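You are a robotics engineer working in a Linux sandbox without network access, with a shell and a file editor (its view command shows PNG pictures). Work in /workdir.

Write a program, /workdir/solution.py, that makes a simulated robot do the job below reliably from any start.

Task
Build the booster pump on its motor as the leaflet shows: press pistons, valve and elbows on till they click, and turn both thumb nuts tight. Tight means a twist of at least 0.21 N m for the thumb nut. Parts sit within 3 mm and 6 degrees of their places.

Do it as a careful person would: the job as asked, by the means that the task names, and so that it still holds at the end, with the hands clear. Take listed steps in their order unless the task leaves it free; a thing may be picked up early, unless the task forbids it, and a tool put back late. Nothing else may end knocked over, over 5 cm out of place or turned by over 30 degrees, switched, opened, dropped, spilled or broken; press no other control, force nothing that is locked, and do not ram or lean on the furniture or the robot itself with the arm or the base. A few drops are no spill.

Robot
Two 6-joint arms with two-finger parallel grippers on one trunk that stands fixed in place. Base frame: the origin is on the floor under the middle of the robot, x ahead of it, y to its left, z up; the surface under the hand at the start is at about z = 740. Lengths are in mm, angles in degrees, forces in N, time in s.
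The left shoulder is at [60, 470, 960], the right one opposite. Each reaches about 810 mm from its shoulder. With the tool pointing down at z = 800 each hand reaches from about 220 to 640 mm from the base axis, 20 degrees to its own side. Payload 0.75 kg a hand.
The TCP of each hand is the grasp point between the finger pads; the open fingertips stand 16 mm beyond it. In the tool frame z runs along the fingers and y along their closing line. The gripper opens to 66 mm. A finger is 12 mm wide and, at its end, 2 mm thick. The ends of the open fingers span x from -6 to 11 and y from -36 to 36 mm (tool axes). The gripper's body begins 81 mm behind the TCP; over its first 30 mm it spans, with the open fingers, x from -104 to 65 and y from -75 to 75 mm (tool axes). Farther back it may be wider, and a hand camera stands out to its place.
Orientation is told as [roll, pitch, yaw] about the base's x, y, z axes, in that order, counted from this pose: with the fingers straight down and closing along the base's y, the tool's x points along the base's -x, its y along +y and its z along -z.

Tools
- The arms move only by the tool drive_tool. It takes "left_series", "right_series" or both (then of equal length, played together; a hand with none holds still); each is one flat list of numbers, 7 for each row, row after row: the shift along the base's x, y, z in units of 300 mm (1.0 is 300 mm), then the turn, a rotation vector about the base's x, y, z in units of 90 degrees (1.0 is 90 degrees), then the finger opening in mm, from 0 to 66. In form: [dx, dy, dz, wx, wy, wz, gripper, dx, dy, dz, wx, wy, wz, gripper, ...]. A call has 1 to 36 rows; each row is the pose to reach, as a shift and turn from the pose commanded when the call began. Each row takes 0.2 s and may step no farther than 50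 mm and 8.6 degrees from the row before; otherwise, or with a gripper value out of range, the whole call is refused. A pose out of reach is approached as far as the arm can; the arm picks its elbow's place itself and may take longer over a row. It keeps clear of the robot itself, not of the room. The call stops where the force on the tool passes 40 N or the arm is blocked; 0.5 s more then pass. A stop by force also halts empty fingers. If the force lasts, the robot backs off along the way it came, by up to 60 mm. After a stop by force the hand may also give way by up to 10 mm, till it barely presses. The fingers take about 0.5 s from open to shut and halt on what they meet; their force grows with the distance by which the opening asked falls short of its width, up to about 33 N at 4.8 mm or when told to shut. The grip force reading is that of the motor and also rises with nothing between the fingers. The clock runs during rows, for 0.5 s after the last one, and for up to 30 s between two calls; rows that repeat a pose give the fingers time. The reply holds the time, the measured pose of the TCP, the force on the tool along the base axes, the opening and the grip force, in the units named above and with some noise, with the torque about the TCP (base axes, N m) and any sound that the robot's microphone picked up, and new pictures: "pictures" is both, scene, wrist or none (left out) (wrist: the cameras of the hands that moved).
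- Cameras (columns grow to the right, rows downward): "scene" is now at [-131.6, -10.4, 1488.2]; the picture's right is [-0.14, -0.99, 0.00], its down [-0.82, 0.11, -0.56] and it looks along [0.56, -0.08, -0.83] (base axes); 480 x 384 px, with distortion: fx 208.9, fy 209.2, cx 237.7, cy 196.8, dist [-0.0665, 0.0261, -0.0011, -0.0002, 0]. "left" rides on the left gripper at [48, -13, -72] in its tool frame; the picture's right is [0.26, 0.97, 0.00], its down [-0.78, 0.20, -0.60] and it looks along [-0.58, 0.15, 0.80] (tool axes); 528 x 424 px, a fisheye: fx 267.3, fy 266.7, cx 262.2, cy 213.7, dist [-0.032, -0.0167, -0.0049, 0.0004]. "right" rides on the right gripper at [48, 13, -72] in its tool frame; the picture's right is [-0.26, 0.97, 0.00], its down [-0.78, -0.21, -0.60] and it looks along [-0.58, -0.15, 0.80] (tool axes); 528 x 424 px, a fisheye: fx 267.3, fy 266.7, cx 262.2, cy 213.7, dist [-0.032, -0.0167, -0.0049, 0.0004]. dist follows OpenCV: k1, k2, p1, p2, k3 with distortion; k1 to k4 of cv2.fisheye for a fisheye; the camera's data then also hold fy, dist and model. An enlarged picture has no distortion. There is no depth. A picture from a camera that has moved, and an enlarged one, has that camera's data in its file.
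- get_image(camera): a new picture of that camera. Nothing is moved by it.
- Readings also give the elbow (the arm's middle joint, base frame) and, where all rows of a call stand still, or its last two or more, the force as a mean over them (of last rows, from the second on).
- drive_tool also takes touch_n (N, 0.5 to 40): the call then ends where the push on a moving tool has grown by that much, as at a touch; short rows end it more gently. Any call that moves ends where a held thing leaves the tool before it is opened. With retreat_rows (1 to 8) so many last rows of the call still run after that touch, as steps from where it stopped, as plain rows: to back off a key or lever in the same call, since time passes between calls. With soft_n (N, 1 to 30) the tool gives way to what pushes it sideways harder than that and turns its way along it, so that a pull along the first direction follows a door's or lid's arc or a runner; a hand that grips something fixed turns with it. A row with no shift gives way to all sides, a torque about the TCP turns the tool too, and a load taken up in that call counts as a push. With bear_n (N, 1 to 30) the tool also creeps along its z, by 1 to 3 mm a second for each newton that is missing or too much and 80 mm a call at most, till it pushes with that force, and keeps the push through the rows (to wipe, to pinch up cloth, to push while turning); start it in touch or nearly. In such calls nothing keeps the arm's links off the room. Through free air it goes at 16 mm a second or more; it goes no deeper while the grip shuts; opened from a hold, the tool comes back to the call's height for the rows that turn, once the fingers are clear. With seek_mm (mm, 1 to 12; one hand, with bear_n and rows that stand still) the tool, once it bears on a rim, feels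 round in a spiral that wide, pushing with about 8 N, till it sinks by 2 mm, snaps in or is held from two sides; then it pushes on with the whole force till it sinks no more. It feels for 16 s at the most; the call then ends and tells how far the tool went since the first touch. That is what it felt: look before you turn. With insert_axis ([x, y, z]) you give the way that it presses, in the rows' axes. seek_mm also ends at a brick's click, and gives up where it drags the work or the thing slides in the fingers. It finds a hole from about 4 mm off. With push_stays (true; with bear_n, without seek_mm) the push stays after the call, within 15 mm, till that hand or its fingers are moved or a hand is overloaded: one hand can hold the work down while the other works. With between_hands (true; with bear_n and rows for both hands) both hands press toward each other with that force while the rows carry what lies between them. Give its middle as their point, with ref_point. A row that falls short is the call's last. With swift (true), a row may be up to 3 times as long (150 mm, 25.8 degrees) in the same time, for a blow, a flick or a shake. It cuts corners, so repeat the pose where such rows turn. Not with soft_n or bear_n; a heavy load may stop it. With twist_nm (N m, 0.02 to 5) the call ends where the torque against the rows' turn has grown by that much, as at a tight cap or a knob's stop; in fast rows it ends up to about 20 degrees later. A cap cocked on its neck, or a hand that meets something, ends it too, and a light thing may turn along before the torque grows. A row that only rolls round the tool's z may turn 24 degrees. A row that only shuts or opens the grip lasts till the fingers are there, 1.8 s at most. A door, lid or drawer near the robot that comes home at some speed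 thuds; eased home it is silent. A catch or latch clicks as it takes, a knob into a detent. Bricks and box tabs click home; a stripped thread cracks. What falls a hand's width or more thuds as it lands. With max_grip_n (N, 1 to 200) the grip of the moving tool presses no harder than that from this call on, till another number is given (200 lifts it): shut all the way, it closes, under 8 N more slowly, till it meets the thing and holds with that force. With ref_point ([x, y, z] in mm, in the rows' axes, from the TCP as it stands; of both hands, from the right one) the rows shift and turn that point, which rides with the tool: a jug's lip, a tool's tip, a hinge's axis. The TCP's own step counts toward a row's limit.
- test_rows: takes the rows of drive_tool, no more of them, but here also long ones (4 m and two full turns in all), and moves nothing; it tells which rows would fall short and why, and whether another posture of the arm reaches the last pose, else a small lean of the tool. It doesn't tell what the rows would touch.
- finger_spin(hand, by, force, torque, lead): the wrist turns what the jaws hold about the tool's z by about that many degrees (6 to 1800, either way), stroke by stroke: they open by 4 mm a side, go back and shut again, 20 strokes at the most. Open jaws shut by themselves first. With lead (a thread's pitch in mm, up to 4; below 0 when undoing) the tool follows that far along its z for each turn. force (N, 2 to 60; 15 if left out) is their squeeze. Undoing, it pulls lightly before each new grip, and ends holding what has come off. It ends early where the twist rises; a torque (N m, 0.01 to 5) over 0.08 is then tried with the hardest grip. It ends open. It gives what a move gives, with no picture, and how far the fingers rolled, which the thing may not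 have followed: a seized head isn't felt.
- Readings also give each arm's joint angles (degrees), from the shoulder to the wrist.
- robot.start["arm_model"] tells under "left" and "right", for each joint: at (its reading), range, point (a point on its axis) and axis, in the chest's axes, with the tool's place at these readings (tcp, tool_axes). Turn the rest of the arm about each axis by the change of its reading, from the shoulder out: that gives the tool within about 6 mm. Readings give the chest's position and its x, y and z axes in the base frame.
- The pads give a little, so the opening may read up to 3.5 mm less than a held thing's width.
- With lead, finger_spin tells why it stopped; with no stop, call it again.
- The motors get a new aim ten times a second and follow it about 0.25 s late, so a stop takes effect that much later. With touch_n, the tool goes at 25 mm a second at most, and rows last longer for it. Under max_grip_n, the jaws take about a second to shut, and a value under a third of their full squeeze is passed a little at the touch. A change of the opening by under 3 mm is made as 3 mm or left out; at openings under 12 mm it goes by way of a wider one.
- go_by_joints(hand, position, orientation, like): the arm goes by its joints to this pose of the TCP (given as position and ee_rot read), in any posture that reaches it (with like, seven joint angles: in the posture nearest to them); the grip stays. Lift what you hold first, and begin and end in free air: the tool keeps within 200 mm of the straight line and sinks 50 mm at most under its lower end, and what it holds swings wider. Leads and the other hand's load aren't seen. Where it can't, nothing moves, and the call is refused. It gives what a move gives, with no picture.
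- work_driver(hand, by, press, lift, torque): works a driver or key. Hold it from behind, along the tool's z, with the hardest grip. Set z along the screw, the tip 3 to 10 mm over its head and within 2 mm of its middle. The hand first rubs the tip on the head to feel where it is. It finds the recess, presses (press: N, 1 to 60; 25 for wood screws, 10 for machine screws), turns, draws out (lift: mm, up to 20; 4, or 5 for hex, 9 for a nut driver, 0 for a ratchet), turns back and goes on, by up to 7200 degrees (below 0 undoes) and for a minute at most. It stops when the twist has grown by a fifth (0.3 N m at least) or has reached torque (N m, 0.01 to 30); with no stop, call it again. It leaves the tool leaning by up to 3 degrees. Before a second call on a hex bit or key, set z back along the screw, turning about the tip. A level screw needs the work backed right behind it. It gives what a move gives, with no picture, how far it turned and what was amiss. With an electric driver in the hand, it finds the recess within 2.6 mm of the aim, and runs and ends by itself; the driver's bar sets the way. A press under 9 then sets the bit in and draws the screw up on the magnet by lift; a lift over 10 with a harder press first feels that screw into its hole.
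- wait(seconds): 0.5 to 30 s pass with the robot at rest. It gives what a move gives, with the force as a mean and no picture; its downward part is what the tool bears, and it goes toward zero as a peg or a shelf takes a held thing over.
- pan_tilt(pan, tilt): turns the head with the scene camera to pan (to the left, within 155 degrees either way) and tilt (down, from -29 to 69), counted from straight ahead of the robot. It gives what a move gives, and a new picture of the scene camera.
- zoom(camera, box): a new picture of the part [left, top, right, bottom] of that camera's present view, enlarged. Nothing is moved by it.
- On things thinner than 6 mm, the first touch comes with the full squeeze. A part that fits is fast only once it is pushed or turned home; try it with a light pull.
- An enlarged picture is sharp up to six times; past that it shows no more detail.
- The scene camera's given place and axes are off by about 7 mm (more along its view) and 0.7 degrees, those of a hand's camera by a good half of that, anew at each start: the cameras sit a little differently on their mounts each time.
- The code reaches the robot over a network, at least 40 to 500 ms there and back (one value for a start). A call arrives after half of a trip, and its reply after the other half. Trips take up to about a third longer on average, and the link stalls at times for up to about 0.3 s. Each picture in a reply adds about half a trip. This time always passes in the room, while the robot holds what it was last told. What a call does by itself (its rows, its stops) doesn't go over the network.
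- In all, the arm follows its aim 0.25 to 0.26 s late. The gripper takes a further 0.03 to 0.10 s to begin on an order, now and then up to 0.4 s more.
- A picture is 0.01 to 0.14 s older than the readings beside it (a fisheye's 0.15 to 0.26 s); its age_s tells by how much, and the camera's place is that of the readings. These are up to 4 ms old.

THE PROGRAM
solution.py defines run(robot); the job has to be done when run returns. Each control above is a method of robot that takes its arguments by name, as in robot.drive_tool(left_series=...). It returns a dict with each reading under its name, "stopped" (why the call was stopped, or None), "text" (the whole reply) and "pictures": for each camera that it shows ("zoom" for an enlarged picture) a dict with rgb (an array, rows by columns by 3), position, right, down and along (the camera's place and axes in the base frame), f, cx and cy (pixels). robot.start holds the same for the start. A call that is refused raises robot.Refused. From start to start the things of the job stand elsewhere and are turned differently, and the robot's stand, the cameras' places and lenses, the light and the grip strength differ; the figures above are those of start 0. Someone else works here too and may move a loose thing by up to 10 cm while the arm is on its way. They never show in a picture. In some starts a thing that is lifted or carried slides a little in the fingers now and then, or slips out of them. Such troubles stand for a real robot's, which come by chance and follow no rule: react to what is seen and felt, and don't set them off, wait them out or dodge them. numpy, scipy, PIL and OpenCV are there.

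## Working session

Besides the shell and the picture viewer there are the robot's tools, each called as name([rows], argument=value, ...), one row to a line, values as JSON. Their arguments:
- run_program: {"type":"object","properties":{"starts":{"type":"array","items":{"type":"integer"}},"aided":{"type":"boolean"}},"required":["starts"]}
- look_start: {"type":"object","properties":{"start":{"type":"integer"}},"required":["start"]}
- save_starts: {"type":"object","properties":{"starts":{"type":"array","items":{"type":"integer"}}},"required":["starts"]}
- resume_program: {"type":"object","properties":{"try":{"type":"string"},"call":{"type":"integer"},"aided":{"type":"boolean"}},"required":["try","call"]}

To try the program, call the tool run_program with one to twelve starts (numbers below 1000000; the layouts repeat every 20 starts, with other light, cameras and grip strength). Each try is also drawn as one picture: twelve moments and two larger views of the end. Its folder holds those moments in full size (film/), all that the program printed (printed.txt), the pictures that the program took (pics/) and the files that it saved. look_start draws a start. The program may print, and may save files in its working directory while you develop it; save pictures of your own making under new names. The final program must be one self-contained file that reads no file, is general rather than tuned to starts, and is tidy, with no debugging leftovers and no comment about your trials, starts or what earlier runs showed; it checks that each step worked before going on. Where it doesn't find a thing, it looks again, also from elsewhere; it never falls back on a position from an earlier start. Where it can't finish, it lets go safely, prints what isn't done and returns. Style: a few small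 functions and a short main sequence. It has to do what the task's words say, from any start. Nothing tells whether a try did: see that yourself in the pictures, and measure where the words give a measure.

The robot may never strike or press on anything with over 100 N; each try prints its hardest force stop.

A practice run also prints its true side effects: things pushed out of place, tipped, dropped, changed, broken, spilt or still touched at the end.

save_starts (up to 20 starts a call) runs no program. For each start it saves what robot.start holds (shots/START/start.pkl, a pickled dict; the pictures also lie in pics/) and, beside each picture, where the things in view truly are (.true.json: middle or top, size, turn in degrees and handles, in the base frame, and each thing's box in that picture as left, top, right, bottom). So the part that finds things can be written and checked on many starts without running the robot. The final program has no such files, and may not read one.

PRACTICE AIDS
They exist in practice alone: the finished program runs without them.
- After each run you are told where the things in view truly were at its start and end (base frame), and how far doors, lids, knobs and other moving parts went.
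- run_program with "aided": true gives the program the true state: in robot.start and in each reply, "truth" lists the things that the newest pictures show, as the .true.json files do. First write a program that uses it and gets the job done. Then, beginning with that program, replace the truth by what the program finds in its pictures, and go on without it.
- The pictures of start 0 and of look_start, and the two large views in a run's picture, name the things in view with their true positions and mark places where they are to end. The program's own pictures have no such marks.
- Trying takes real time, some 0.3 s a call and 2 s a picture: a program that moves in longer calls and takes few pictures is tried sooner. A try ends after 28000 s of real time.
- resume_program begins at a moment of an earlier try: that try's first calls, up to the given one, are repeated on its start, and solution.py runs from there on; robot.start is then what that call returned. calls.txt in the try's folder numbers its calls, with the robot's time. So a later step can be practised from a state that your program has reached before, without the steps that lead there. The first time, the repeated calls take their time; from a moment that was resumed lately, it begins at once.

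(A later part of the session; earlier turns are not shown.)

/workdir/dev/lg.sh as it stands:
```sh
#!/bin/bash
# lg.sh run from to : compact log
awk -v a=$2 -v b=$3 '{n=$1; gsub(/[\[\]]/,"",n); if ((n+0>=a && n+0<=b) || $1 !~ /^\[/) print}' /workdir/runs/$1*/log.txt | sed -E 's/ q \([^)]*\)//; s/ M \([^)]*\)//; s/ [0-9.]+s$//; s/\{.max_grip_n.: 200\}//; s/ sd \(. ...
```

```bash
cd /workdir; for s in 21 46; do n=$(grep "step 3 dia" runs/039_start$s/log.txt | head -1 | sed -E 's/^\[([0-9]+)\].*/\1/'); echo "== $s $n"; dev/lg.sh 039_start$s $((n+7)) $((n+32)) 170 | sed -E 's/  fit //; s/ rot \([^)]*\)//' | grep -v "^\[[0-9]*\]       " | cut -c1-150; done
```

```text
== 21 154
[161] L t255 Fingers to (321.9 229.0 749.6) err (-1.1 1.1 -0.3) F (-1.2 1.9 1.6) M 0.0 g 64.8 
[162] L t256 Fingers to (321.9 229.0 748.6) err (-0.4 -0.5 0.5) F (-2.2 2.3 0.9) M 0.0 g 64.8 
[163] L t258 tips (322.2 228.2 748.9) F (-2.2 2.2 2.5) M -0.03 g 54.2 
[164] L t259 diaphragm to (321.4 229.1 796.8) err (-0.8 1.2 -3.2) F (-1.1 -0.2 -3.1) M 0.0 g 54.2 
[164] -- bring_over
[165] p165 left  diaphragm     ok  sh 0.75 me 0.75 n 278 d (0.4 -0.9 0.1 -0.0 0.3 -0.2)
[166] L t261 diaphragm to (321.1 229.4 802.0) err (0.6 -1.0 -0.5) F (0.5 0.2 -2.9) M -0.04 g 54.2 
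[167] L t266 diaphragm to (419.0 17.4 951.0) err (3.4 0.6 -3.8) F (-4.0 6.1 -2.0) M -0.02 g 54.2 
[168] p168 right motor         ok  sh 0.79 me 0.78 n 490 d (0.0 0.0 -0.1 0.0 -0.1 0.0)
[169] L t267 diaphragm to (418.9 17.4 951.0) err (1.3 -1.2 -8.4) F (6.3 -7.0 1.5) M 0.0 g 54.2 
[169] -- line_up
[170] L t268 diaphragm to (418.9 17.4 940.0) err (-0.0 0.2 0.2) F (5.5 -7.6 1.0) M -0.01 g 54.2 
[170] -- measure
[172] p171 left  diaphragm     ok  sh 0.71 me 0.71 n 278 d (0.0 0.0 -0.1 -0.0 0.2 0.0)
[172] p171 left  motor         ok  sh 0.86 me 0.85 n 167 d (0.1 0.0 0.4 -0.1 -0.0 0.0)
[172] p172 right diaphragm     ok  sh 0.92 me 0.90 n 130 d (0.1 0.3 0.2 0.5 -0.3 -0.0)
[172] p172 right motor         ok  sh 0.87 me 0.86 n 270 d (-0.2 0.0 -0.1 0.0 0.1 -0.1)
[173] L t271 diaphragm to (418.9 17.4 932.0) err (-0.5 0.6 0.9) F (5.1 -7.8 1.6) M 0.0 g 54.2 
[173] -- measure
[175] p174 left  diaphragm     ok  sh 0.69 me 0.69 n 278 d (0.0 -0.0 -0.0 -0.1 0.0 0.1)
[175] p174 left  motor         ok  sh 0.84 me 0.84 n 168 d (-0.1 0.1 0.1 -0.1 0.0 0.0)
[175] p175 right diaphragm     ok  sh 0.97 me 0.96 n 125 d (0.2 0.1 0.4 0.1 -0.1 -0.0)
[175] p175 right motor         ok  sh 0.85 me 0.85 n 289 d (-0.3 -0.1 0.0 0.0 0.0 -0.0)
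[175] -- enter
[176] L t273 diaphragm to (418.9 17.4 929.0) err (0.7 -1.0 4.1) F (2.2 -4.0 0.4) M 0.03 g 54.2 
[177] L t274 diaphragm to (418.9 17.4 928.1) err (-0.4 1.1 4.5) F (-0.6 -1.3 0.5) M -0.03 g 54.2 
[178] L t274 diaphragm to (418.9 17.4 927.7) err (-0.0 -0.6 2.2) F (0.9 -1.1 1.6) M 0.01 g 54.2 
[179] L t276 diaphragm to (418.9 17.4 927.0) err (-1.3 -0.3 -2.6) F (-2.6 3.4 0.0) M -0.04 g 54.2 
[180] L t276 diaphragm to (418.9 17.4 922.0) err (-0.4 -0.4 2.4) F (-0.2 -1.0 6.8) M 0.01 g 54.2 
[181] L t277 diaphragm to (418.9 17.4 923.8) err (-0.7 0.7 -3.2) F (-4.1 4.7 -2.1) M 0.0 g 54.2 
[181] -- measure
[183] p182 left  diaphragm     ok  sh 0.67 me 0.67 n 273 d (0.1 0.0 -0.2 -0.0 0.4 0.1)
[183] p182 left  motor         ok  sh 0.85 me 0.84 n 193 d (-0.1 0.6 -0.2 0.0 0.2 0.0)
[183] p183 right diaphragm     ok  sh 0.93 me 0.91 n 118 d (-0.1 0.3 -0.1 0.2 -0.7 -0.0)
[183] p183 right motor         ok  sh 0.89 me 0.89 n 261 d (0.2 -0.2 0.1 0.0 -0.0 -0.1)
[183] GUIDED True diaphragm (0.5 -0.3 -4.8 -0.2 -0.7 0.0)
[183] -- slide
[184] L t280 diaphragm to (418.8 17.5 910.2) err (-0.2 -0.2 0.5) F (1.2 -4.0 3.1) M -0.03 g 54.2 
[185] L t281 diaphragm to (418.8 17.5 900.2) err (-0.6 -0.2 8.6) F (-3.8 2.8 13.2) M 0.04 g 54.2 
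[185] -- press
[186] L t282 tips (418.6 17.1 905.7) F (-3.3 3.7 4.8) M -0.01 g 54.2 
== 46 151
[158] L t231 Fingers to (487.4 232.9 752.3) err (0.0 -0.2 0.7) F (-1.8 1.7 1.6) M -0.01 g 64.1 
[159] L t231 Fingers to (487.4 232.9 751.3) err (0.5 -0.1 -0.2) F (-2.4 2.2 1.1) M -0.03 g 64.1 
[160] L t232 tips (488.5 232.0 750.9) F (-0.3 1.5 2.1) M 0.05 g 54.0 
[161] L t234 diaphragm to (483.6 232.3 797.2) err (-1.0 0.9 -6.2) F (2.6 -1.0 -2.9) M -0.07 g 54.0 
[161] -- bring_over
[162] p162 left  diaphragm     ok  sh 0.70 me 0.70 n 273 d (0.5 -0.9 -0.3 -0.2 -0.6 -0.3)
[163] L t235 diaphragm to (483.3 232.4 802.0) err (-1.6 -1.1 -0.6) F (1.1 -0.2 -2.8) M -0.04 g 54.0 
[164] L t240 diaphragm to (515.9 -36.4 950.9) err (-0.5 -1.2 1.5) F (-4.2 5.7 -0.9) M -0.04 g 54.0 
[165] p165 right motor         ok  sh 0.68 me 0.68 n 465 d (0.4 -0.1 -0.2 -0.0 -0.1 -0.0)
[166] L t242 diaphragm to (515.9 -36.4 950.9) err (-0.2 -1.2 1.9) F (1.6 -2.7 0.9) M -0.02 g 54.0 
[166] -- line_up
[167] L t242 diaphragm to (515.9 -36.4 939.9) err (-0.5 1.1 -3.9) F (1.5 -2.3 1.5) M 0.07 g 54.0 
[168] L t243 diaphragm to (515.9 -36.4 939.9) err (-0.6 0.9 -3.9) F (0.9 -0.5 -0.5) M -0.01 g 54.0 
[169] L t244 diaphragm to (515.9 -36.4 939.9) err (-0.4 -0.1 -3.0) F (0.7 -0.1 -0.2) M 0.02 g 54.0 
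[169] -- measure
[171] p170 left  diaphragm     ok  sh 0.74 me 0.74 n 274 d (0.1 0.1 -0.0 0.0 -0.2 0.1)
[171] p170 left  motor         ok  sh 0.91 me 0.91 n 198 d (0.1 -0.2 0.2 0.0 -0.0 -0.1)
[171] p171 right diaphragm     ok  sh 0.78 me 0.78 n 80 d (-0.2 0.2 0.2 -0.1 0.0 0.0)
[171] p171 right motor         ok  sh 0.74 me 0.73 n 267 d (0.0 0.2 -0.0 -0.0 0.1 -0.1)
[172] L t246 diaphragm to (516.0 -36.5 931.9) err (-0.2 -1.0 4.6) F (1.6 -2.0 1.6) M 0.03 g 54.0 
[173] L t246 diaphragm to (516.0 -36.5 931.9) err (-1.6 0.7 -0.5) F (1.0 -2.4 0.8) M 0.01 g 54.0 
[173] -- measure
[175] p174 left  diaphragm     ok  sh 0.75 me 0.75 n 273 d (0.1 -0.0 -0.0 0.0 0.0 -0.0)
[175] p174 left  motor         ok  sh 0.85 me 0.84 n 205 d (-0.4 0.5 -0.2 0.0 0.0 0.0)
[175] p175 right diaphragm     ok  sh 0.78 me 0.77 n 86 d (-0.1 0.2 -0.1 -0.1 0.1 0.0)
[175] p175 right motor         ok  sh 0.75 me 0.75 n 269 d (0.1 -0.0 0.1 -0.0 0.0 -0.0)
[175] -- enter
[176] L t248 diaphragm to (515.9 -36.4 927.6) err (0.3 -0.8 5.7) F (-4.7 5.3 -0.7) M 0.0 g 54.0 
[177] L t249 diaphragm to (515.9 -36.4 928.0) err (0.4 -0.2 1.1) F (-0.3 -0.2 0.4) M -0.01 g 54.0 
[178] L t250 diaphragm to (515.9 -36.4 926.7) err (0.6 0.2 0.2) F (-0.6 1.0 0.6) M -0.01 g 54.0 
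[179] L t250 diaphragm to (515.9 -36.4 924.4) err (0.3 1.4 -2.3) F (-4.2 4.7 0.5) M -0.03 g 54.0 
[180] L t251 diaphragm to (515.9 -36.4 919.6) err (-0.5 0.6 -1.3) F (-2.3 4.7 0.7) M 0.01 g 54.0 
[180] -- measure
[182] p181 left  diaphragm     ok  sh 0.71 me 0.70 n 259 d (0.2 -0.1 -0.1 0.1 -0.6 -0.1)
[182] p181 left  motor         ok  sh 0.89 me 0.89 n 194 d (0.1 -0.1 -0.3 0.0 -0.0 0.0)
[182] p182 right diaphragm     ok  sh 0.68 me 0.67 n 80 d (-0.2 0.2 0.0 -0.1 0.1 0.1)
[182] p182 right motor         ok  sh 0.80 me 0.79 n 246 d (0.0 -0.1 0.1 0.0 0.0 -0.1)
[182] GUIDED True diaphragm (-0.6 -0.1 -5.9 0.2 0.7 -0.3)
[182] -- slide
[183] L t253 diaphragm to (515.9 -36.4 909.0) err (0.8 -0.1 2.1) F (-0.8 0.4 2.2) M 0.03 g 54.0 
```

```bash
cd /workdir; ls runs | tail -12; wc -l src/*.py
```

```text
036_start12
036_start5
036_start8
037_start20
037_start26
037_start29
037_start32
038_start0
039_start21
039_start35
039_start46
039_start52
  193 src/a_geometry.py
  100 src/b_parts.py
   54 src/c_kinematics.py
  129 src/d_belief.py
  220 src/e_vision.py
  187 src/f_robot.py
  168 src/g_rig.py
  143 src/h_plan.py
  257 src/i_skills.py
   99 src/j_nuts.py
   63 src/z_main.py
 1613 total
```

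```bash
cd /workdir; cat src/i_skills.py
```

```text
# ---------------------------------------------------------------- picking and putting down

def pick(rig, arm, part, grip):
    kind, fingers, camera = part.kind, arm.fingers, arm.camera
    travel(rig, arm, fingers, at(z=50 + kind.height / 2) @ part.T @ grip, min(kind.ajar + 5, 66))
    if not rig.look(camera, part, spread((1, 1, 0), (0, 0, 4)), spread((4, 4, 1), (0, 0, 6))):
        rig.lose(part, "is not where it was")
    if kind.period < 90:
        grip = at(yaw=yaw_of(inv(part.T) @ fingers.T @ inv(grip))) @ grip
    arm.go(fingers, at(z=kind.height - kind.grip_z + 12) @ part.T @ grip)
    tips = moved(fingers.T, corners_of((0, 0, -6), (6, arm.opening / 2 + 3, 6)))
    picture = camera.picture(np.vstack([rig.around(camera, part), tips]))
    if not rig.locate(picture, camera, part):
        rig.lose(part, "is not where it was")
    rig.locate(picture, camera, fingers)
    arm.settle(fingers, at(z=kind.height - kind.grip_z + 6) @ part.T @ grip, 2, 3)
    close_on(arm, part, part.T @ grip)
    part.ride_on(fingers)
    part.loosen(spread(.8, 1.5))
    arm.held = part
    arm.go(part, at(z=45) @ part.T)


def close_on(arm, part, T):
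    """Goes down to a grip and shuts the fingers; for a flat part they first touch down beside it."""
    kind, fingers, flat = part.kind, arm.fingers, lies_flat(part.kind, part.T)
    arm.go(fingers, at(z=1 + 4 * flat) @ T)
    arm.settle(fingers, at(z=3 * flat) @ T, 1)
    rest = arm.rest()
    if flat:
        slide(arm, fingers, T, -1.5, rest)
        arm.bear(rest, 6)
    arm.grip(0)
    if flat:
        arm.relax(rest)
    if not max(.3 * kind.width if kind.soft else kind.width - 4.5, 2.5) < fingers.opening < kind.width + 2.5:
        raise Trouble(f"the {kind.name} is not between the fingers")


def slide(arm, frame, goal, end, rest):
    """Lowers a frame that rides on the hand to the height end over its goal, or till it meets something."""
    height = (frame.T - goal)[2, 3]
    while (frame.T - goal)[2, 3] > end + .5 and height > end - 6 and arm.load(rest) < 6:
        height -= np.clip(((frame.T - goal)[2, 3] - end) / 2, 3, 10)
        if not arm.follow(arm.line_to(frame, at(z=height) @ goal), free=False):
            return


def lowest(part):
    """How far above its support a held part has to be let go for the fingertips to stay clear."""
    return max(0, 1 - moved(inv(part.local), FINGER[:2])[:, 2].min())


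def let_go(arm, opening):
    arm.grip(opening)
    arm.held = None
    arm.go(arm.fingers, at(z=30) @ arm.fingers.T)


def check_hold(rig, arm, part):
    """Sees how a part sits in the fingers, where it may have slid; tells whether that is known."""
    if arm.fingers.opening < 2.5:
        arm.lose_hold()
    return arm.squashes(part) or rig.look(arm.camera, part, spread(1, 2), spread(4, 9))


def put_down(rig, arm, part, places):
    check_hold(rig, arm, part)
    points, kind = obstacles(rig, part), part.kind
    total, T = least((best_turn(arm, kind, place, inv(part.local), 30, kind.ajar, points) for place in places), (np.inf, None))
    if total == np.inf:
        raise Trouble(f"there is no place to put the {kind.name} down")
    travel(rig, arm, part, at(z=30) @ T)
    arm.settle(part, at(z=18) @ T, 2)
    rest = arm.rest()
    slide(arm, part, T, lowest(part) - 1, rest)
    arm.relax(rest)
    if part.T[2, 3] > TABLE_Z + lowest(part) + 10:
        raise Trouble(f"the {kind.name} does not reach the mat")
    part.put(None, at(*part.T[:2, 3], TABLE_Z, yaw_of(part.T)), spread((2, 2, .7), (.2, .2, 3)))
    let_go(arm, min(kind.ajar + 5, 66))


def fetch(rig, part, goal, entry):
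    """Gets a part into a hand that can bring it to its goal, if need be by way of the mat; gives that arm."""
    for arm in rig.arms:
        if arm.held is part:
            return arm
    for _ in range(3):
        arm, grip, place = plan_route(rig, part, goal, entry)
        crossing = place is not None or norm((part.T - rig.motor.T)[:2, 3]) < 200 or (arm is rig.left) == ((part.T - rig.motor.T)[1, 3] < 0)
        (park if crossing else watch)(rig, rig.other(arm))
        pick(rig, arm, part, grip)
        if place is None:
            return arm
        put_down(rig, arm, part, [place])
    raise Trouble(f"no hand can bring the {part.kind.name} to the pump")


# ---------------------------------------------------------------- fitting parts

def measure(rig, arm, part, support, goal):
    """Looks with both hands at a part and at its place; gives the cameras that saw the part, with their pictures."""
    points = np.vstack([moved(part.T, part.kind.skin), moved(goal, part.kind.skin)])
    points = corners_of((points.min(0) + points.max(0)) / 2, np.ptp(points, axis=0) / 2)
    pictures = [(each.camera, each.camera.picture(points, 15)) for each in (arm, rig.other(arm))]
    things = [part] * (not arm.squashes(part)) + [support] + [rig.motor] * (support is not rig.motor)
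    return [(camera, picture) for camera, picture in pictures if [rig.locate(picture, camera, thing) for thing in things][0]]


def check_motor(rig, arm):
    watch(rig, arm)
    if not rig.look(arm.camera, rig.motor, *(spread((shift, shift, 0), (0, 0, .7 * shift)) for shift in (.15, 5, 15))):
        rig.lose(rig.motor, "is not where it was")


def enter(arm, part, goal, entry, depth):
    """Lowers a held part lightly, centred over its goal, to a depth under entry; gives the last readings in free air."""
    blocked, before, rest = 0, 0, arm.rest()
    for _ in range(16):
        *aside, height = (part.T - goal)[:3, 3]
        if entry + 1.5 < height < before - 1:
            rest = arm.rest()
        blocked, before = blocked + (arm.load(rest) > 4.5), height
        if height < entry - depth or blocked > 2:
            break
        sink = max(height - entry - 2, 2.5 if norm(aside) < .7 or height < entry else .3)
        arm.nudge(part, at(z=height - min(sink, .7 * (6 - arm.load(rest)))) @ goal, .5)
    return rest


def is_guided(rig, arm, part, support, goal, entry):
    """Whether a held part has got onto what guides it. A plate may have met one stud and tipped in the fingers."""
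    if (part.T - goal)[2, 3] > entry - 2.5:
        return False
    if part.kind.is_plate:
        part.loosen(spread(.5, 3))
        measure(rig, arm, part, support, part.T)
    return moved(inv(goal) @ part.T, [[x * part.kind.is_plate, 0, 0] for x in STUDS])[:, 2].max() < entry - 1.5


def bring_over(rig, arm, part, support, seat, entry):
    """Carries a held part over its seat; gives that of the seat's like poses which suits the arm best."""
    check_hold(rig, arm, part)
    total, T = best_turn(arm, part.kind, support.T @ seat, inv(part.local), entry + 10, part.kind.ajar, obstacles(rig, part))
    if total == np.inf:
        raise Trouble(f"the {part.kind.name} sits too far askew in the fingers")
    turned = inv(support.T) @ T
    travel(rig, arm, part, at(z=max(entry + 26, floor(rig, T[:3, 3]) - T[2, 3])) @ T)
    check_motor(rig, rig.other(arm))
    arm.go(part, at(z=entry + 26) @ support.T @ turned)
    return turned


def line_up(rig, arm, part, support, seat, entry):
    """Brings a held part close over the studs or the peg that will guide it, looking on the way."""
    part.loosen(spread(.8, 1.8))
    for height in (15, 7):
        over = at(z=entry + height) @ support.T @ seat
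        arm.go(part, over)
        arm.settle(part, over, 2.5)
        if not (measure(rig, arm, part, support, at(z=-height - part.kind.height) @ over) or check_hold(rig, arm, part)):
            raise Trouble(f"the {part.kind.name} is not to be seen in the fingers")


def press(arm, rest, most, done):
    """Presses straight down, harder and harder, till done."""
    for load in (*range(6, most, 4), most, most):
        if done():
            break
        arm.bear(rest, load)
    arm.relax(rest)


def put_on(rig, arm, part, support, seat, entry):
    """Seats a held part and lets it go; tells whether it was felt to go home."""
    kind, turned = part.kind, bring_over(rig, arm, part, support, seat, entry)

    def gap():
        return (part.T - support.T @ turned)[2, 3] - lowest(part)

    for aside in [(0, 0)] * 2 + list(1.2 * compass(90)):
        line_up(rig, arm, part, support, turned, entry)
        rest = enter(arm, part, at(*aside) @ support.T @ turned, entry, 4.5 if kind.is_plate else 2.5)
        if not is_guided(rig, arm, part, support, support.T @ turned, entry):
            arm.relax(rest)
            continue
        slide(arm, part, support.T @ turned, lowest(part), rest)
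        press(arm, rest, 14 if kind.is_plate else 30, lambda: rig.clicked if kind.clicks else gap() < 1)
        if gap() < 6:
            felt = rig.clicked if kind.clicks else gap() < 2
            part.put(support, seat, spread(1, 1))
            let_go(arm, kind.ajar)
            return felt
    raise Trouble(f"the {kind.name} does not go on")


def height_over_seat(rig, arm, part, support, seat):
    """Looks how far a part on the pump lies above its seat; None if it is not seen there."""
    part.put(support, seat @ at(z=1), spread((.8, .8, 2.5), (1, 1, 3 if part.kind.period > 90 else 8)))
    seen = measure(rig, arm, part, support, part.T)
    if part.kind.is_plate:
        seen = [camera for camera, picture in seen
                if picture.painted(part.kind.paint, part.seen_from(camera)[0], rig.hiders(camera, part)) > .25]
    return (part.local - seat)[2, 3] if seen else None


def push_home(rig, part):
    """Presses on a part that sits too high with the shut fingertips; gives the arm that did it."""
    top, points = moved(part.T, [0, 25 * part.kind.is_plate, part.kind.height]), obstacles(rig, part)
    poses = [(arm, lean, at(*top, arm.linkage.heading(top) + turn) @ grip_pose(0, lean, 0))
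             for arm, lean, turn in itertools.product(rig.arms, LEANS, range(-60, 61, 20))]
    _, arm, T = least((cost(arm, T, 20, 0, points) + (lean / 15) ** 2, arm, T) for arm, lean, T in poses)
    watch(rig, rig.other(arm))
    travel(rig, arm, arm.fingers, at(z=25) @ T, 0)
    arm.settle(arm.fingers, at(z=14) @ T, 2)
    arm.settle(arm.fingers, at(z=6) @ T, .8)
    rest = arm.rest()
    slide(arm, arm.fingers, T, -2, rest)
    press(arm, rest, 34, lambda: rig.clicked)
    arm.go(arm.fingers, at(z=30) @ arm.fingers.T)
    arm.grip(66)
    return arm


def check_seat(rig, arm, part, support, seat, felt):
    """Makes sure that a part is on its seat, and presses it home if it is not."""
    for pushes in range(3):
        height = height_over_seat(rig, arm, part, support, seat)
        if height is None:
            watch(rig, arm)
            height = height_over_seat(rig, arm, part, support, seat)
        if height is None and not felt:
            rig.lose(part, "is not on the pump")
        if height is None or (rig.clicked or pushes and height < 1 if part.kind.clicks else height < 1.8):
            part.expect(support, seat @ at(yaw=yaw_of(inv(seat) @ part.local)), spread((.6, .6, .15), (.1, .1, 99)))
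            return
        arm = push_home(rig, part)
    raise Trouble(f"the {part.kind.name} does not go home")


def mount(rig, part, support, seat, entry):
    """Fits a part, going on from wherever it is."""
    arm, felt = rig.right, False
    if part in rig.lost or rig.motor in rig.lost:
        find(rig)
    if part in rig.lost:
        rig.lost.remove(part)
        rig.parts.append(part)
        part.parent = support
    if part.parent is not support:
        arm, rig.clicked = fetch(rig, part, support.T @ seat, entry), False
        felt = put_on(rig, arm, part, support, seat, entry)
    else:
        check_motor(rig, rig.left)
        watch(rig, arm)
    check_seat(rig, arm, part, support, seat, felt)
```

```bash
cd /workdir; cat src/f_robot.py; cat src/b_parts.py
```

```text
# ---------------------------------------------------------------- cameras and arms

class Camera(Frame):
    def __init__(self, rig, name, parent, local, doubt):
        super().__init__(rig.belief, parent, local, doubt)
        self.rig, self.name, lens = rig, name, rig.robot.start["pictures"][name]
        self.size = np.array(lens["rgb"].shape[1::-1])
        self.matrix = np.array([[lens["f"], 0, lens["cx"]], [0, lens["fy"], lens["cy"]], [0, 0, 1]])
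        self.dist, self.fisheye = np.array(lens["dist"], float), lens["model"] == "fisheye"

    def frame_around(self, points):
        """The corners of the part of the plain picture that shows some points."""
        ahead = moved(inv(self.T), points)[None]
        ahead[..., 2] = np.maximum(ahead[..., 2], 10)
        project = cv2.fisheye.projectPoints if self.fisheye else cv2.projectPoints
        uv = project(ahead, np.zeros(3), np.zeros(3), self.matrix, self.dist)[0].reshape(-1, 2)
        return np.clip(uv.min(0), 0, self.size), np.clip(uv.max(0), 0, self.size)

    def zoom(self, middle, size):
        corner = np.clip(middle - size / 2, 0, self.size - size)
        tile = self.rig.call("zoom", camera=self.name, box=np.r_[corner, corner + size].tolist())["pictures"]["zoom"]
        for arm in self.rig.arms:
            if arm.camera is self:
                arm.stands_at(camera_pose(tile) @ inv(arm.mount))
        return tile

    def picture(self, points, border=10):
        low, high = self.frame_around(points)
        tile = self.zoom((low + high) / 2, np.full(2, np.clip((high - low).max() + 2 * border, 90, 400)))
        return Picture(tile["rgb"], tile["f"], tile["cx"], tile["cy"])

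    def panorama(self, points):
        low, high = self.frame_around(points)
        size = self.size / 4.8
        counts = np.maximum(np.ceil((high - low) / (.92 * size)), 1).astype(int)
        return stitched([self.zoom(low + (high - low) * (np.array(cell) + .5) / counts, size) for cell in np.ndindex(*counts)])


class Arm:
    """An arm and its hand. Each joint trails its command by a lead, and by its play against the way it last went."""
    PLAY = np.array([.09, .4, .2, .12, .16, .12])
    NO_STEP = np.array([.03, .04, .06, .1, .08, .25])
    EASE = np.array([.12, .2, .12, .5, .5, 1])
    STIFFNESS = np.array([5, 5.5, 6, 2, 2.7, 1])

    def __init__(self, rig, side):
        start = rig.robot.start
        self.rig, self.side = rig, side
        self.linkage = Linkage(np.add(start["arm_model"][side]["point"][1], start["chest position"]).round())
        self.joints = Joints(rig.belief, self.linkage)
        self.wrist = Flex(rig.belief, self.joints)
        self.fingers = Fingers(rig.belief, self.wrist)
        self.mount = inv(self.read_pose(start)) @ camera_pose(start["pictures"][side])
        self.camera = Camera(rig, side, self.wrist, self.mount, spread(3, .45))
        self.take(start)
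        self.command = self.aim = self.joints.read
        self.lead = self.way = np.zeros(6)
        self.opening, self.held = 66, None

    def read_pose(self, reply):
        turn = Rotation.from_euler("xyz", reply[self.side + "_ee_rot"], degrees=True)
        return pose(turn.as_matrix(), reply[self.side + "_position"]) @ DOWN

    def stands_at(self, T):
        before, self.joints.read = self.joints.read, self.linkage.inverse(T)
        self.wrist.fade(.5 + 4 * norm(self.joints.read - before))

    def take(self, reply):
        self.stands_at(self.read_pose(reply))
        self.force, self.twist = np.array(reply[self.side + "_ft_force"]), reply[self.side + "_torque"][2]
        self.fingers.opening = reply[self.side + "_opening"]

    def joints_for(self, frame, T):
        """The readings at which a frame that rides on the hand is at T."""
        return self.linkage.inverse(T @ inv(frame.T) @ self.joints.T) - self.joints.offsets

    def send(self, aims, **options):
        """Commands some joint positions in turn; tells whether the call ran through."""
        steps = [self.command]
        for aim in np.clip(aims, LOWEST - 3, HIGHEST + 3):
            steps += self.linkage.steps(steps[-1], aim)
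        for first in range(1, len(steps), 24):
            origin, poses = self.linkage.forward(self.command), [self.linkage.forward(q) for q in steps[first:first + 24]]
            rows = [[*(T - origin)[:3, 3] / 300, *untwist(T @ inv(origin))[3:] / 90, self.opening] for T in poses]
            reply = self.rig.call("drive_tool", **{self.side + "_series": np.ravel(rows).tolist()}, **options)
            self.command = steps[first:first + 24][-1]
            if reply["stopped"] or "out of reach" in reply["text"]:
                self.command = self.aim = self.joints.read
                if self.held and "left the tool" in reply["text"]:
                    self.lose_hold()
                return False
        return True

    def squashes(self, part):
        return self.held is part and part.kind.soft and self.fingers.opening < part.kind.width - 3.6

    def lose_hold(self):
        part, self.held = self.held, None
        self.rig.lose(part, "slipped out of the fingers")

    def follow(self, path, free=True, **options):
        """Goes through some joint readings. In free air it learns the lead anew."""
        aims = []
        for joints in path:
            moving = abs(joints - self.aim) > self.NO_STEP
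            self.way, self.aim = np.where(moving, np.sign(joints - self.aim), self.way), np.where(moving, joints, self.aim)
            aims.append(joints + self.lead + self.way * self.PLAY)
        done = self.send(aims, **options)
        if done and free:
            self.learn_lead()
        return done

    def learn_lead(self):
        self.aim, self.lead = self.joints.read, self.command - self.joints.read - self.way * self.PLAY

    def line_to(self, frame, T, speed=20):
        """The joint readings along a straight line of a frame that rides on the hand; it slows toward the end."""
        here = frame.T
        change = untwist(inv(here) @ T)
        length = max(norm(change[:3]), 4 * norm(change[3:]))
        shares = 1 - np.linspace(1, 0, int(1.5 * length / speed) + 2 + (length > 6))[1:] ** 1.5
        return [self.joints_for(frame, here @ twist(share * change)) for share in shares]

    def swing_to(self, frame, T, floor):
        """Like line_to, but by the joints. The shoulder keeps the frame over the height that floor gives for each place."""
        start, goal, here = self.joints.read, self.joints_for(frame, T), frame.T
        on_hand, path = (inv(self.joints.T) @ here)[:, 3], []
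        count = int(max(norm((T - here)[:3, 3]) / 22, abs(goal - start).max() / 5)) + 3
        for share in (1 - np.cos(np.linspace(0, np.pi, count + 1)[1:])) / 2:
            joints = start + share * (goal - start)
            there = (self.linkage.forward(joints + self.joints.offsets) @ on_hand)[:3]
            lowest = max(floor(there), min(here[2, 3], T[2, 3]))
            joints[1] -= np.degrees(max(lowest - there[2], 0) / norm((there - self.linkage.shoulder)[:2]))
            path.append(joints)
        return path

    def move(self, path):
        if not self.follow(path):
            raise Trouble(f"the {self.side} arm was stopped")

    def go(self, frame, T):
        self.move(self.line_to(frame, T))

    def nudge(self, frame, T, height=1.):
        """A small step of an upright frame toward T, most of it by the light joints; height is how little that counts."""
        here = frame.T
        J = carried(inv(self.joints.T) @ here @ pose(here[:3, :3].T, 0)) @ self.linkage.jacobian(self.joints.read + self.joints.offsets)
        off = np.r_[(T - here)[:3, 3], untwist(T @ inv(here))[3:]]
        J, off = (np.divide(a.T, (.3, .3, height, 1.2, 1.2, .6)).T for a in (J, off))
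        self.move([self.joints.read + solve(J.T @ J + np.diag(self.EASE ** -2), J.T @ off)])

    def settle(self, frame, T, within, tries=4):
        """Corrects till a frame that rides on the hand is at T; its height counts less."""
        for _ in range(tries):
            aside = (frame.T - T)[:3, 3]
            if max(norm(aside[:2]) / within, abs(aside[2]) / (.6 + within), norm(untwist(inv(T) @ frame.T)[3:]) / 1.5) < 1:
                return
            self.nudge(frame, T, .6)

    def bear(self, rest, load):
        """A step toward pressing straight down with a load."""
        J = self.joints.T[:3, :3] @ self.linkage.jacobian(self.joints.read)[:3]
        self.send([self.command + np.degrees(J.T @ (self.force - rest.force - [0, 0, load])) / 1000 / self.STIFFNESS])

    def rest(self):
        """The readings in free air, to compare with later."""
        return Rest(self.force, self.lead)

    def load(self, rest):
        return (self.force - rest.force)[2]

    def relax(self, rest):
        self.aim, self.lead, self.way = self.joints.read, rest.lead, np.zeros(6)
        self.follow([self.aim], free=False)

    def grip(self, opening, force=200):
        self.opening = opening
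        self.send([self.command] * 2, max_grip_n=force)


Rest = collections.namedtuple("Rest", "force lead")


def within_limits(joints):
    return ((joints > LOWEST) & (joints < HIGHEST)).all()


# ---------------------------------------------------------------- the parts and the gripper

TABLE_Z, TRAY_DEPTH, STAND_HEIGHT = 740, 4, 12
FLANGE_Z = TABLE_Z + 111.4
STUDS, STUD_TIP = (-42, 42), 73.5
OVAL = rounded([(0, 0, 28)] + [(x, 0, 10) for x in STUDS])
FLUTED = compass(360 / 28) * np.tile([1, .945], 14)[:, None]
PEGS = [(10.8 * x, 10.8 * y) for x in (-1, 1) for y in (-1, 1)]
SPIGOTS = (-17, 17)
WHITE, PALE, GREY, DARK, BLACK = (228, 232, 232), (165, 170, 172), (108, 110, 108), (64, 68, 72), (46, 48, 51)
ORANGE, YELLOW, BRASS, RED = (180, 97, 35), (175, 148, 34), (117, 92, 27), (145, 46, 42)
BLUE, NAVY = (62, 115, 200), (50, 85, 140)
SIDEWAYS = at(z=24.1) @ pitched(90)


def plate(height, shown="tb"):
    return [Prism(OVAL, 0, height, shown)] + [ring(3.6, height, x) for x in STUDS]


class Kind:
    """What is known of a sort of part. Its origin is the middle of its underside.

    period: the turn after which it is the same again (0: round)
    paint: pairs of a colour and the points that have it
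    rests: how far above the table it lies at first
    width, grip_z, headings, walls: where it can be held
    """

    def __init__(self, name, solids, period, paint, rests=TRAY_DEPTH, width=56, grip_z=0, headings=None,
                 walls=(0,), clicks=False, soft=False):
        self.name, self.solids, self.period, self.paint, self.rests = name, solids, period, paint, rests
        self.width, self.grip_z, self.walls, self.clicks, self.soft = width, grip_z, walls, clicks, soft
        self.headings = headings or {90: range(0, 90, 15), 180: range(-21, 22, 7)}.get(period, [0])
        self.ajar = max(width + 3.5, 13)
        self.skin = np.vstack([s.skin for s in solids if s.planes is not None])
        self.radius = norm(self.skin[:, :2], axis=1).max()
        self.bottom, self.height = self.skin[:, 2].min(), self.skin[:, 2].max()
        self.is_plate = self.radius > max(STUDS)


def spots(radius, z, x=0, y=0):
    return np.c_[compass(45) * radius + [x, y], np.full(8, z + .5)]


def lobes(z):
    return np.vstack([spots(4, z, 31), spots(4, z, -31)])


MOTOR = Kind("motor", [
    Prism(OVAL, -7.8, 0, "tb"), rod(35, -16.2, -8.5, "tb"), rod(33.4, -94.3, -16.2, "s", step=4),
    Prism(rounded([(78 * x, 58.7 * y, 1) for x in (-1, 1) for y in (-1, 1)]), -111, -101.4, "t", step=5),
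    rod(3.9, 0, 10, "bs"), ring(2.9, 10.7),
    *(s for x in STUDS for s in (rod(2.75, 0, 57, "s", x, step=2), rod(3, 57, STUD_TIP - 1, "s", x),
                                 ring(2, STUD_TIP, x), ring(3.65, 0, x), rod(3.8, -101, -98, "t", x * 1.567)))],
    180, [(PALE, lobes(0)), (DARK, spots(50, -101))], rests=FLANGE_Z - TABLE_Z)
BEARING = Kind("cam bearing", [rod(12, 0, 11.3, "bs"), *(ring(r, 11.7) for r in (11.4, 10.16, 7.22, 4.27))],
               0, [(GREY, spots(6, 12))], width=24, grip_z=3)
WOBBLE = Kind("wobble plate", [rod(20.5, 0, 15.7), *(ring(r, 15.9, x * 1.025, y * 1.025) for x, y in PEGS for r in (2, 4.1))],
              90, [(ORANGE, spots(9, 16))], width=41, grip_z=4)
HOUSING = Kind("drive housing", [*plate(19.6), ring(21.85, 19.6)], 180, [(WHITE, lobes(20))], grip_z=6)
DIAPHRAGM = Kind("diaphragm", [*plate(3, "t"), *(rod(2.6, 3, 8.5, "tbs", x, y) for x, y in PEGS)],
                 180, [(DARK, np.vstack([lobes(3), spots(5, 3)]))], grip_z=-4, rests=STAND_HEIGHT, soft=True)
PISTON = Kind("piston", [rod(7, 0, 9.2, "bs"), ring(6.4, 9.8)], 0, [(YELLOW, spots(3.5, 10))],
              width=14, grip_z=4, clicks=True)
VALVE_PLATE = Kind("valve plate", [*plate(15), rod(2.9, 15, 20, "bs"), *(ring(1.5, 15, x, y) for x, y in 17 * compass(30))],
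                   180, [(WHITE, lobes(15)), (WHITE, spots(11, 15))], grip_z=4)
VALVE = Kind("outlet valve", [rod(11, 0, 1.2, "t"), rod(6.45, 1.2, 10.7, "ts"), ring(5.55, 11.5)], 0, [(RED, spots(3.5, 11))],
             width=12.9, grip_z=3.5, clicks=True, soft=True)
GASKET = Kind("head gasket", [*plate(2, "t"), ring(21.8, 2)], 180, [(BLUE, lobes(2))],
              width=6.2, grip_z=-2.5, rests=STAND_HEIGHT, walls=(-24.9, 24.9))
HEAD = Kind("pump head", [*plate(17.8), *(s for y in SPIGOTS for s in (
    rod(10.6, 17.8, 23.3, "t", 0, y), rod(4.75, 23.3, 35.5, "bs", 0, y), ring(2.6, 37, 0, y)))],
    180, [(BLACK, lobes(18)), (GREY, np.vstack([spots(7.5, 23, 0, y) for y in SPIGOTS]))], grip_z=5)
NUT = Kind("thumb nut", [Prism(14.5 * FLUTED, 4.45, 13.4, "bs", step=1.1), rod(8.5, 0, 4.45, ""),
                         Prism(13.93 * FLUTED, 14, 14, "t", step=1.1), ring(3.15, 14)],
           360 / 14, [(BRASS, spots(9, 14))], width=28.4, grip_z=4)
ELBOW = Kind("elbow", [rod(8.3, .4, 3.5, "b"), rod(9.97, 3.5, 32.1), ring(7.85, 34.2), rod(9.5, 8, 24.6, "ts", place=SIDEWAYS),
                       rod(7.4, 24.6, 28.1, "t", place=SIDEWAYS), ring(4.8, 28.1, place=SIDEWAYS)],
             360, [(PALE, np.vstack([spots(4, 34), spots(3, 33.5, 17)])), (NAVY, moved(SIDEWAYS, spots(7.8, 26.3)[4:6]))],
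             width=20, grip_z=20, headings=[h + d for h in (0, 180) for d in (-12, 0, 12)], clicks=True)

TIP = at(3.3, 0, 16.3)
FINGER = [(-4.9, 0, 0), (4.85, 0, 0), (4.8, 1.8, 0), (-4.9, 1.75, 0),
          (-18.85, 3.8, -36), (11.85, 3.8, -36), (11.85, 17.9, -36), (-18.85, 17.8, -36)]
FINGER_BASE = [(x, y, z) for x in (-33, 22) for y, z in ((6, -72), (29, -72), (7, -96), (28, -96))]
PALM = [box((-35, 28), (-76, 76), (-130, -85)), box((-120, -35), (-24, 24), (-160, -98)),
        box((28, 62), (-26, 26), (-110, -84)), box((-42, 30), (-32, 32), (-230, -130))]


@functools.lru_cache(256)
def gripper(opening):
    """The gripper's solids; its origin is the middle between the fingertips."""
    lines = [(0, 1), (1, 2), (2, 3), (0, 4), (1, 5), (2, 6), (3, 7)]
    solids = []
    for side in (-1, 1):
        tip, base = ((np.array(c) + [0, opening / 2, 0]) * [1, side, 1] for c in (FINGER, FINGER_BASE))
        solids += [Hull(tip, lines), Hull(np.vstack([tip[4:], base]))]
    return solids + PALM
```

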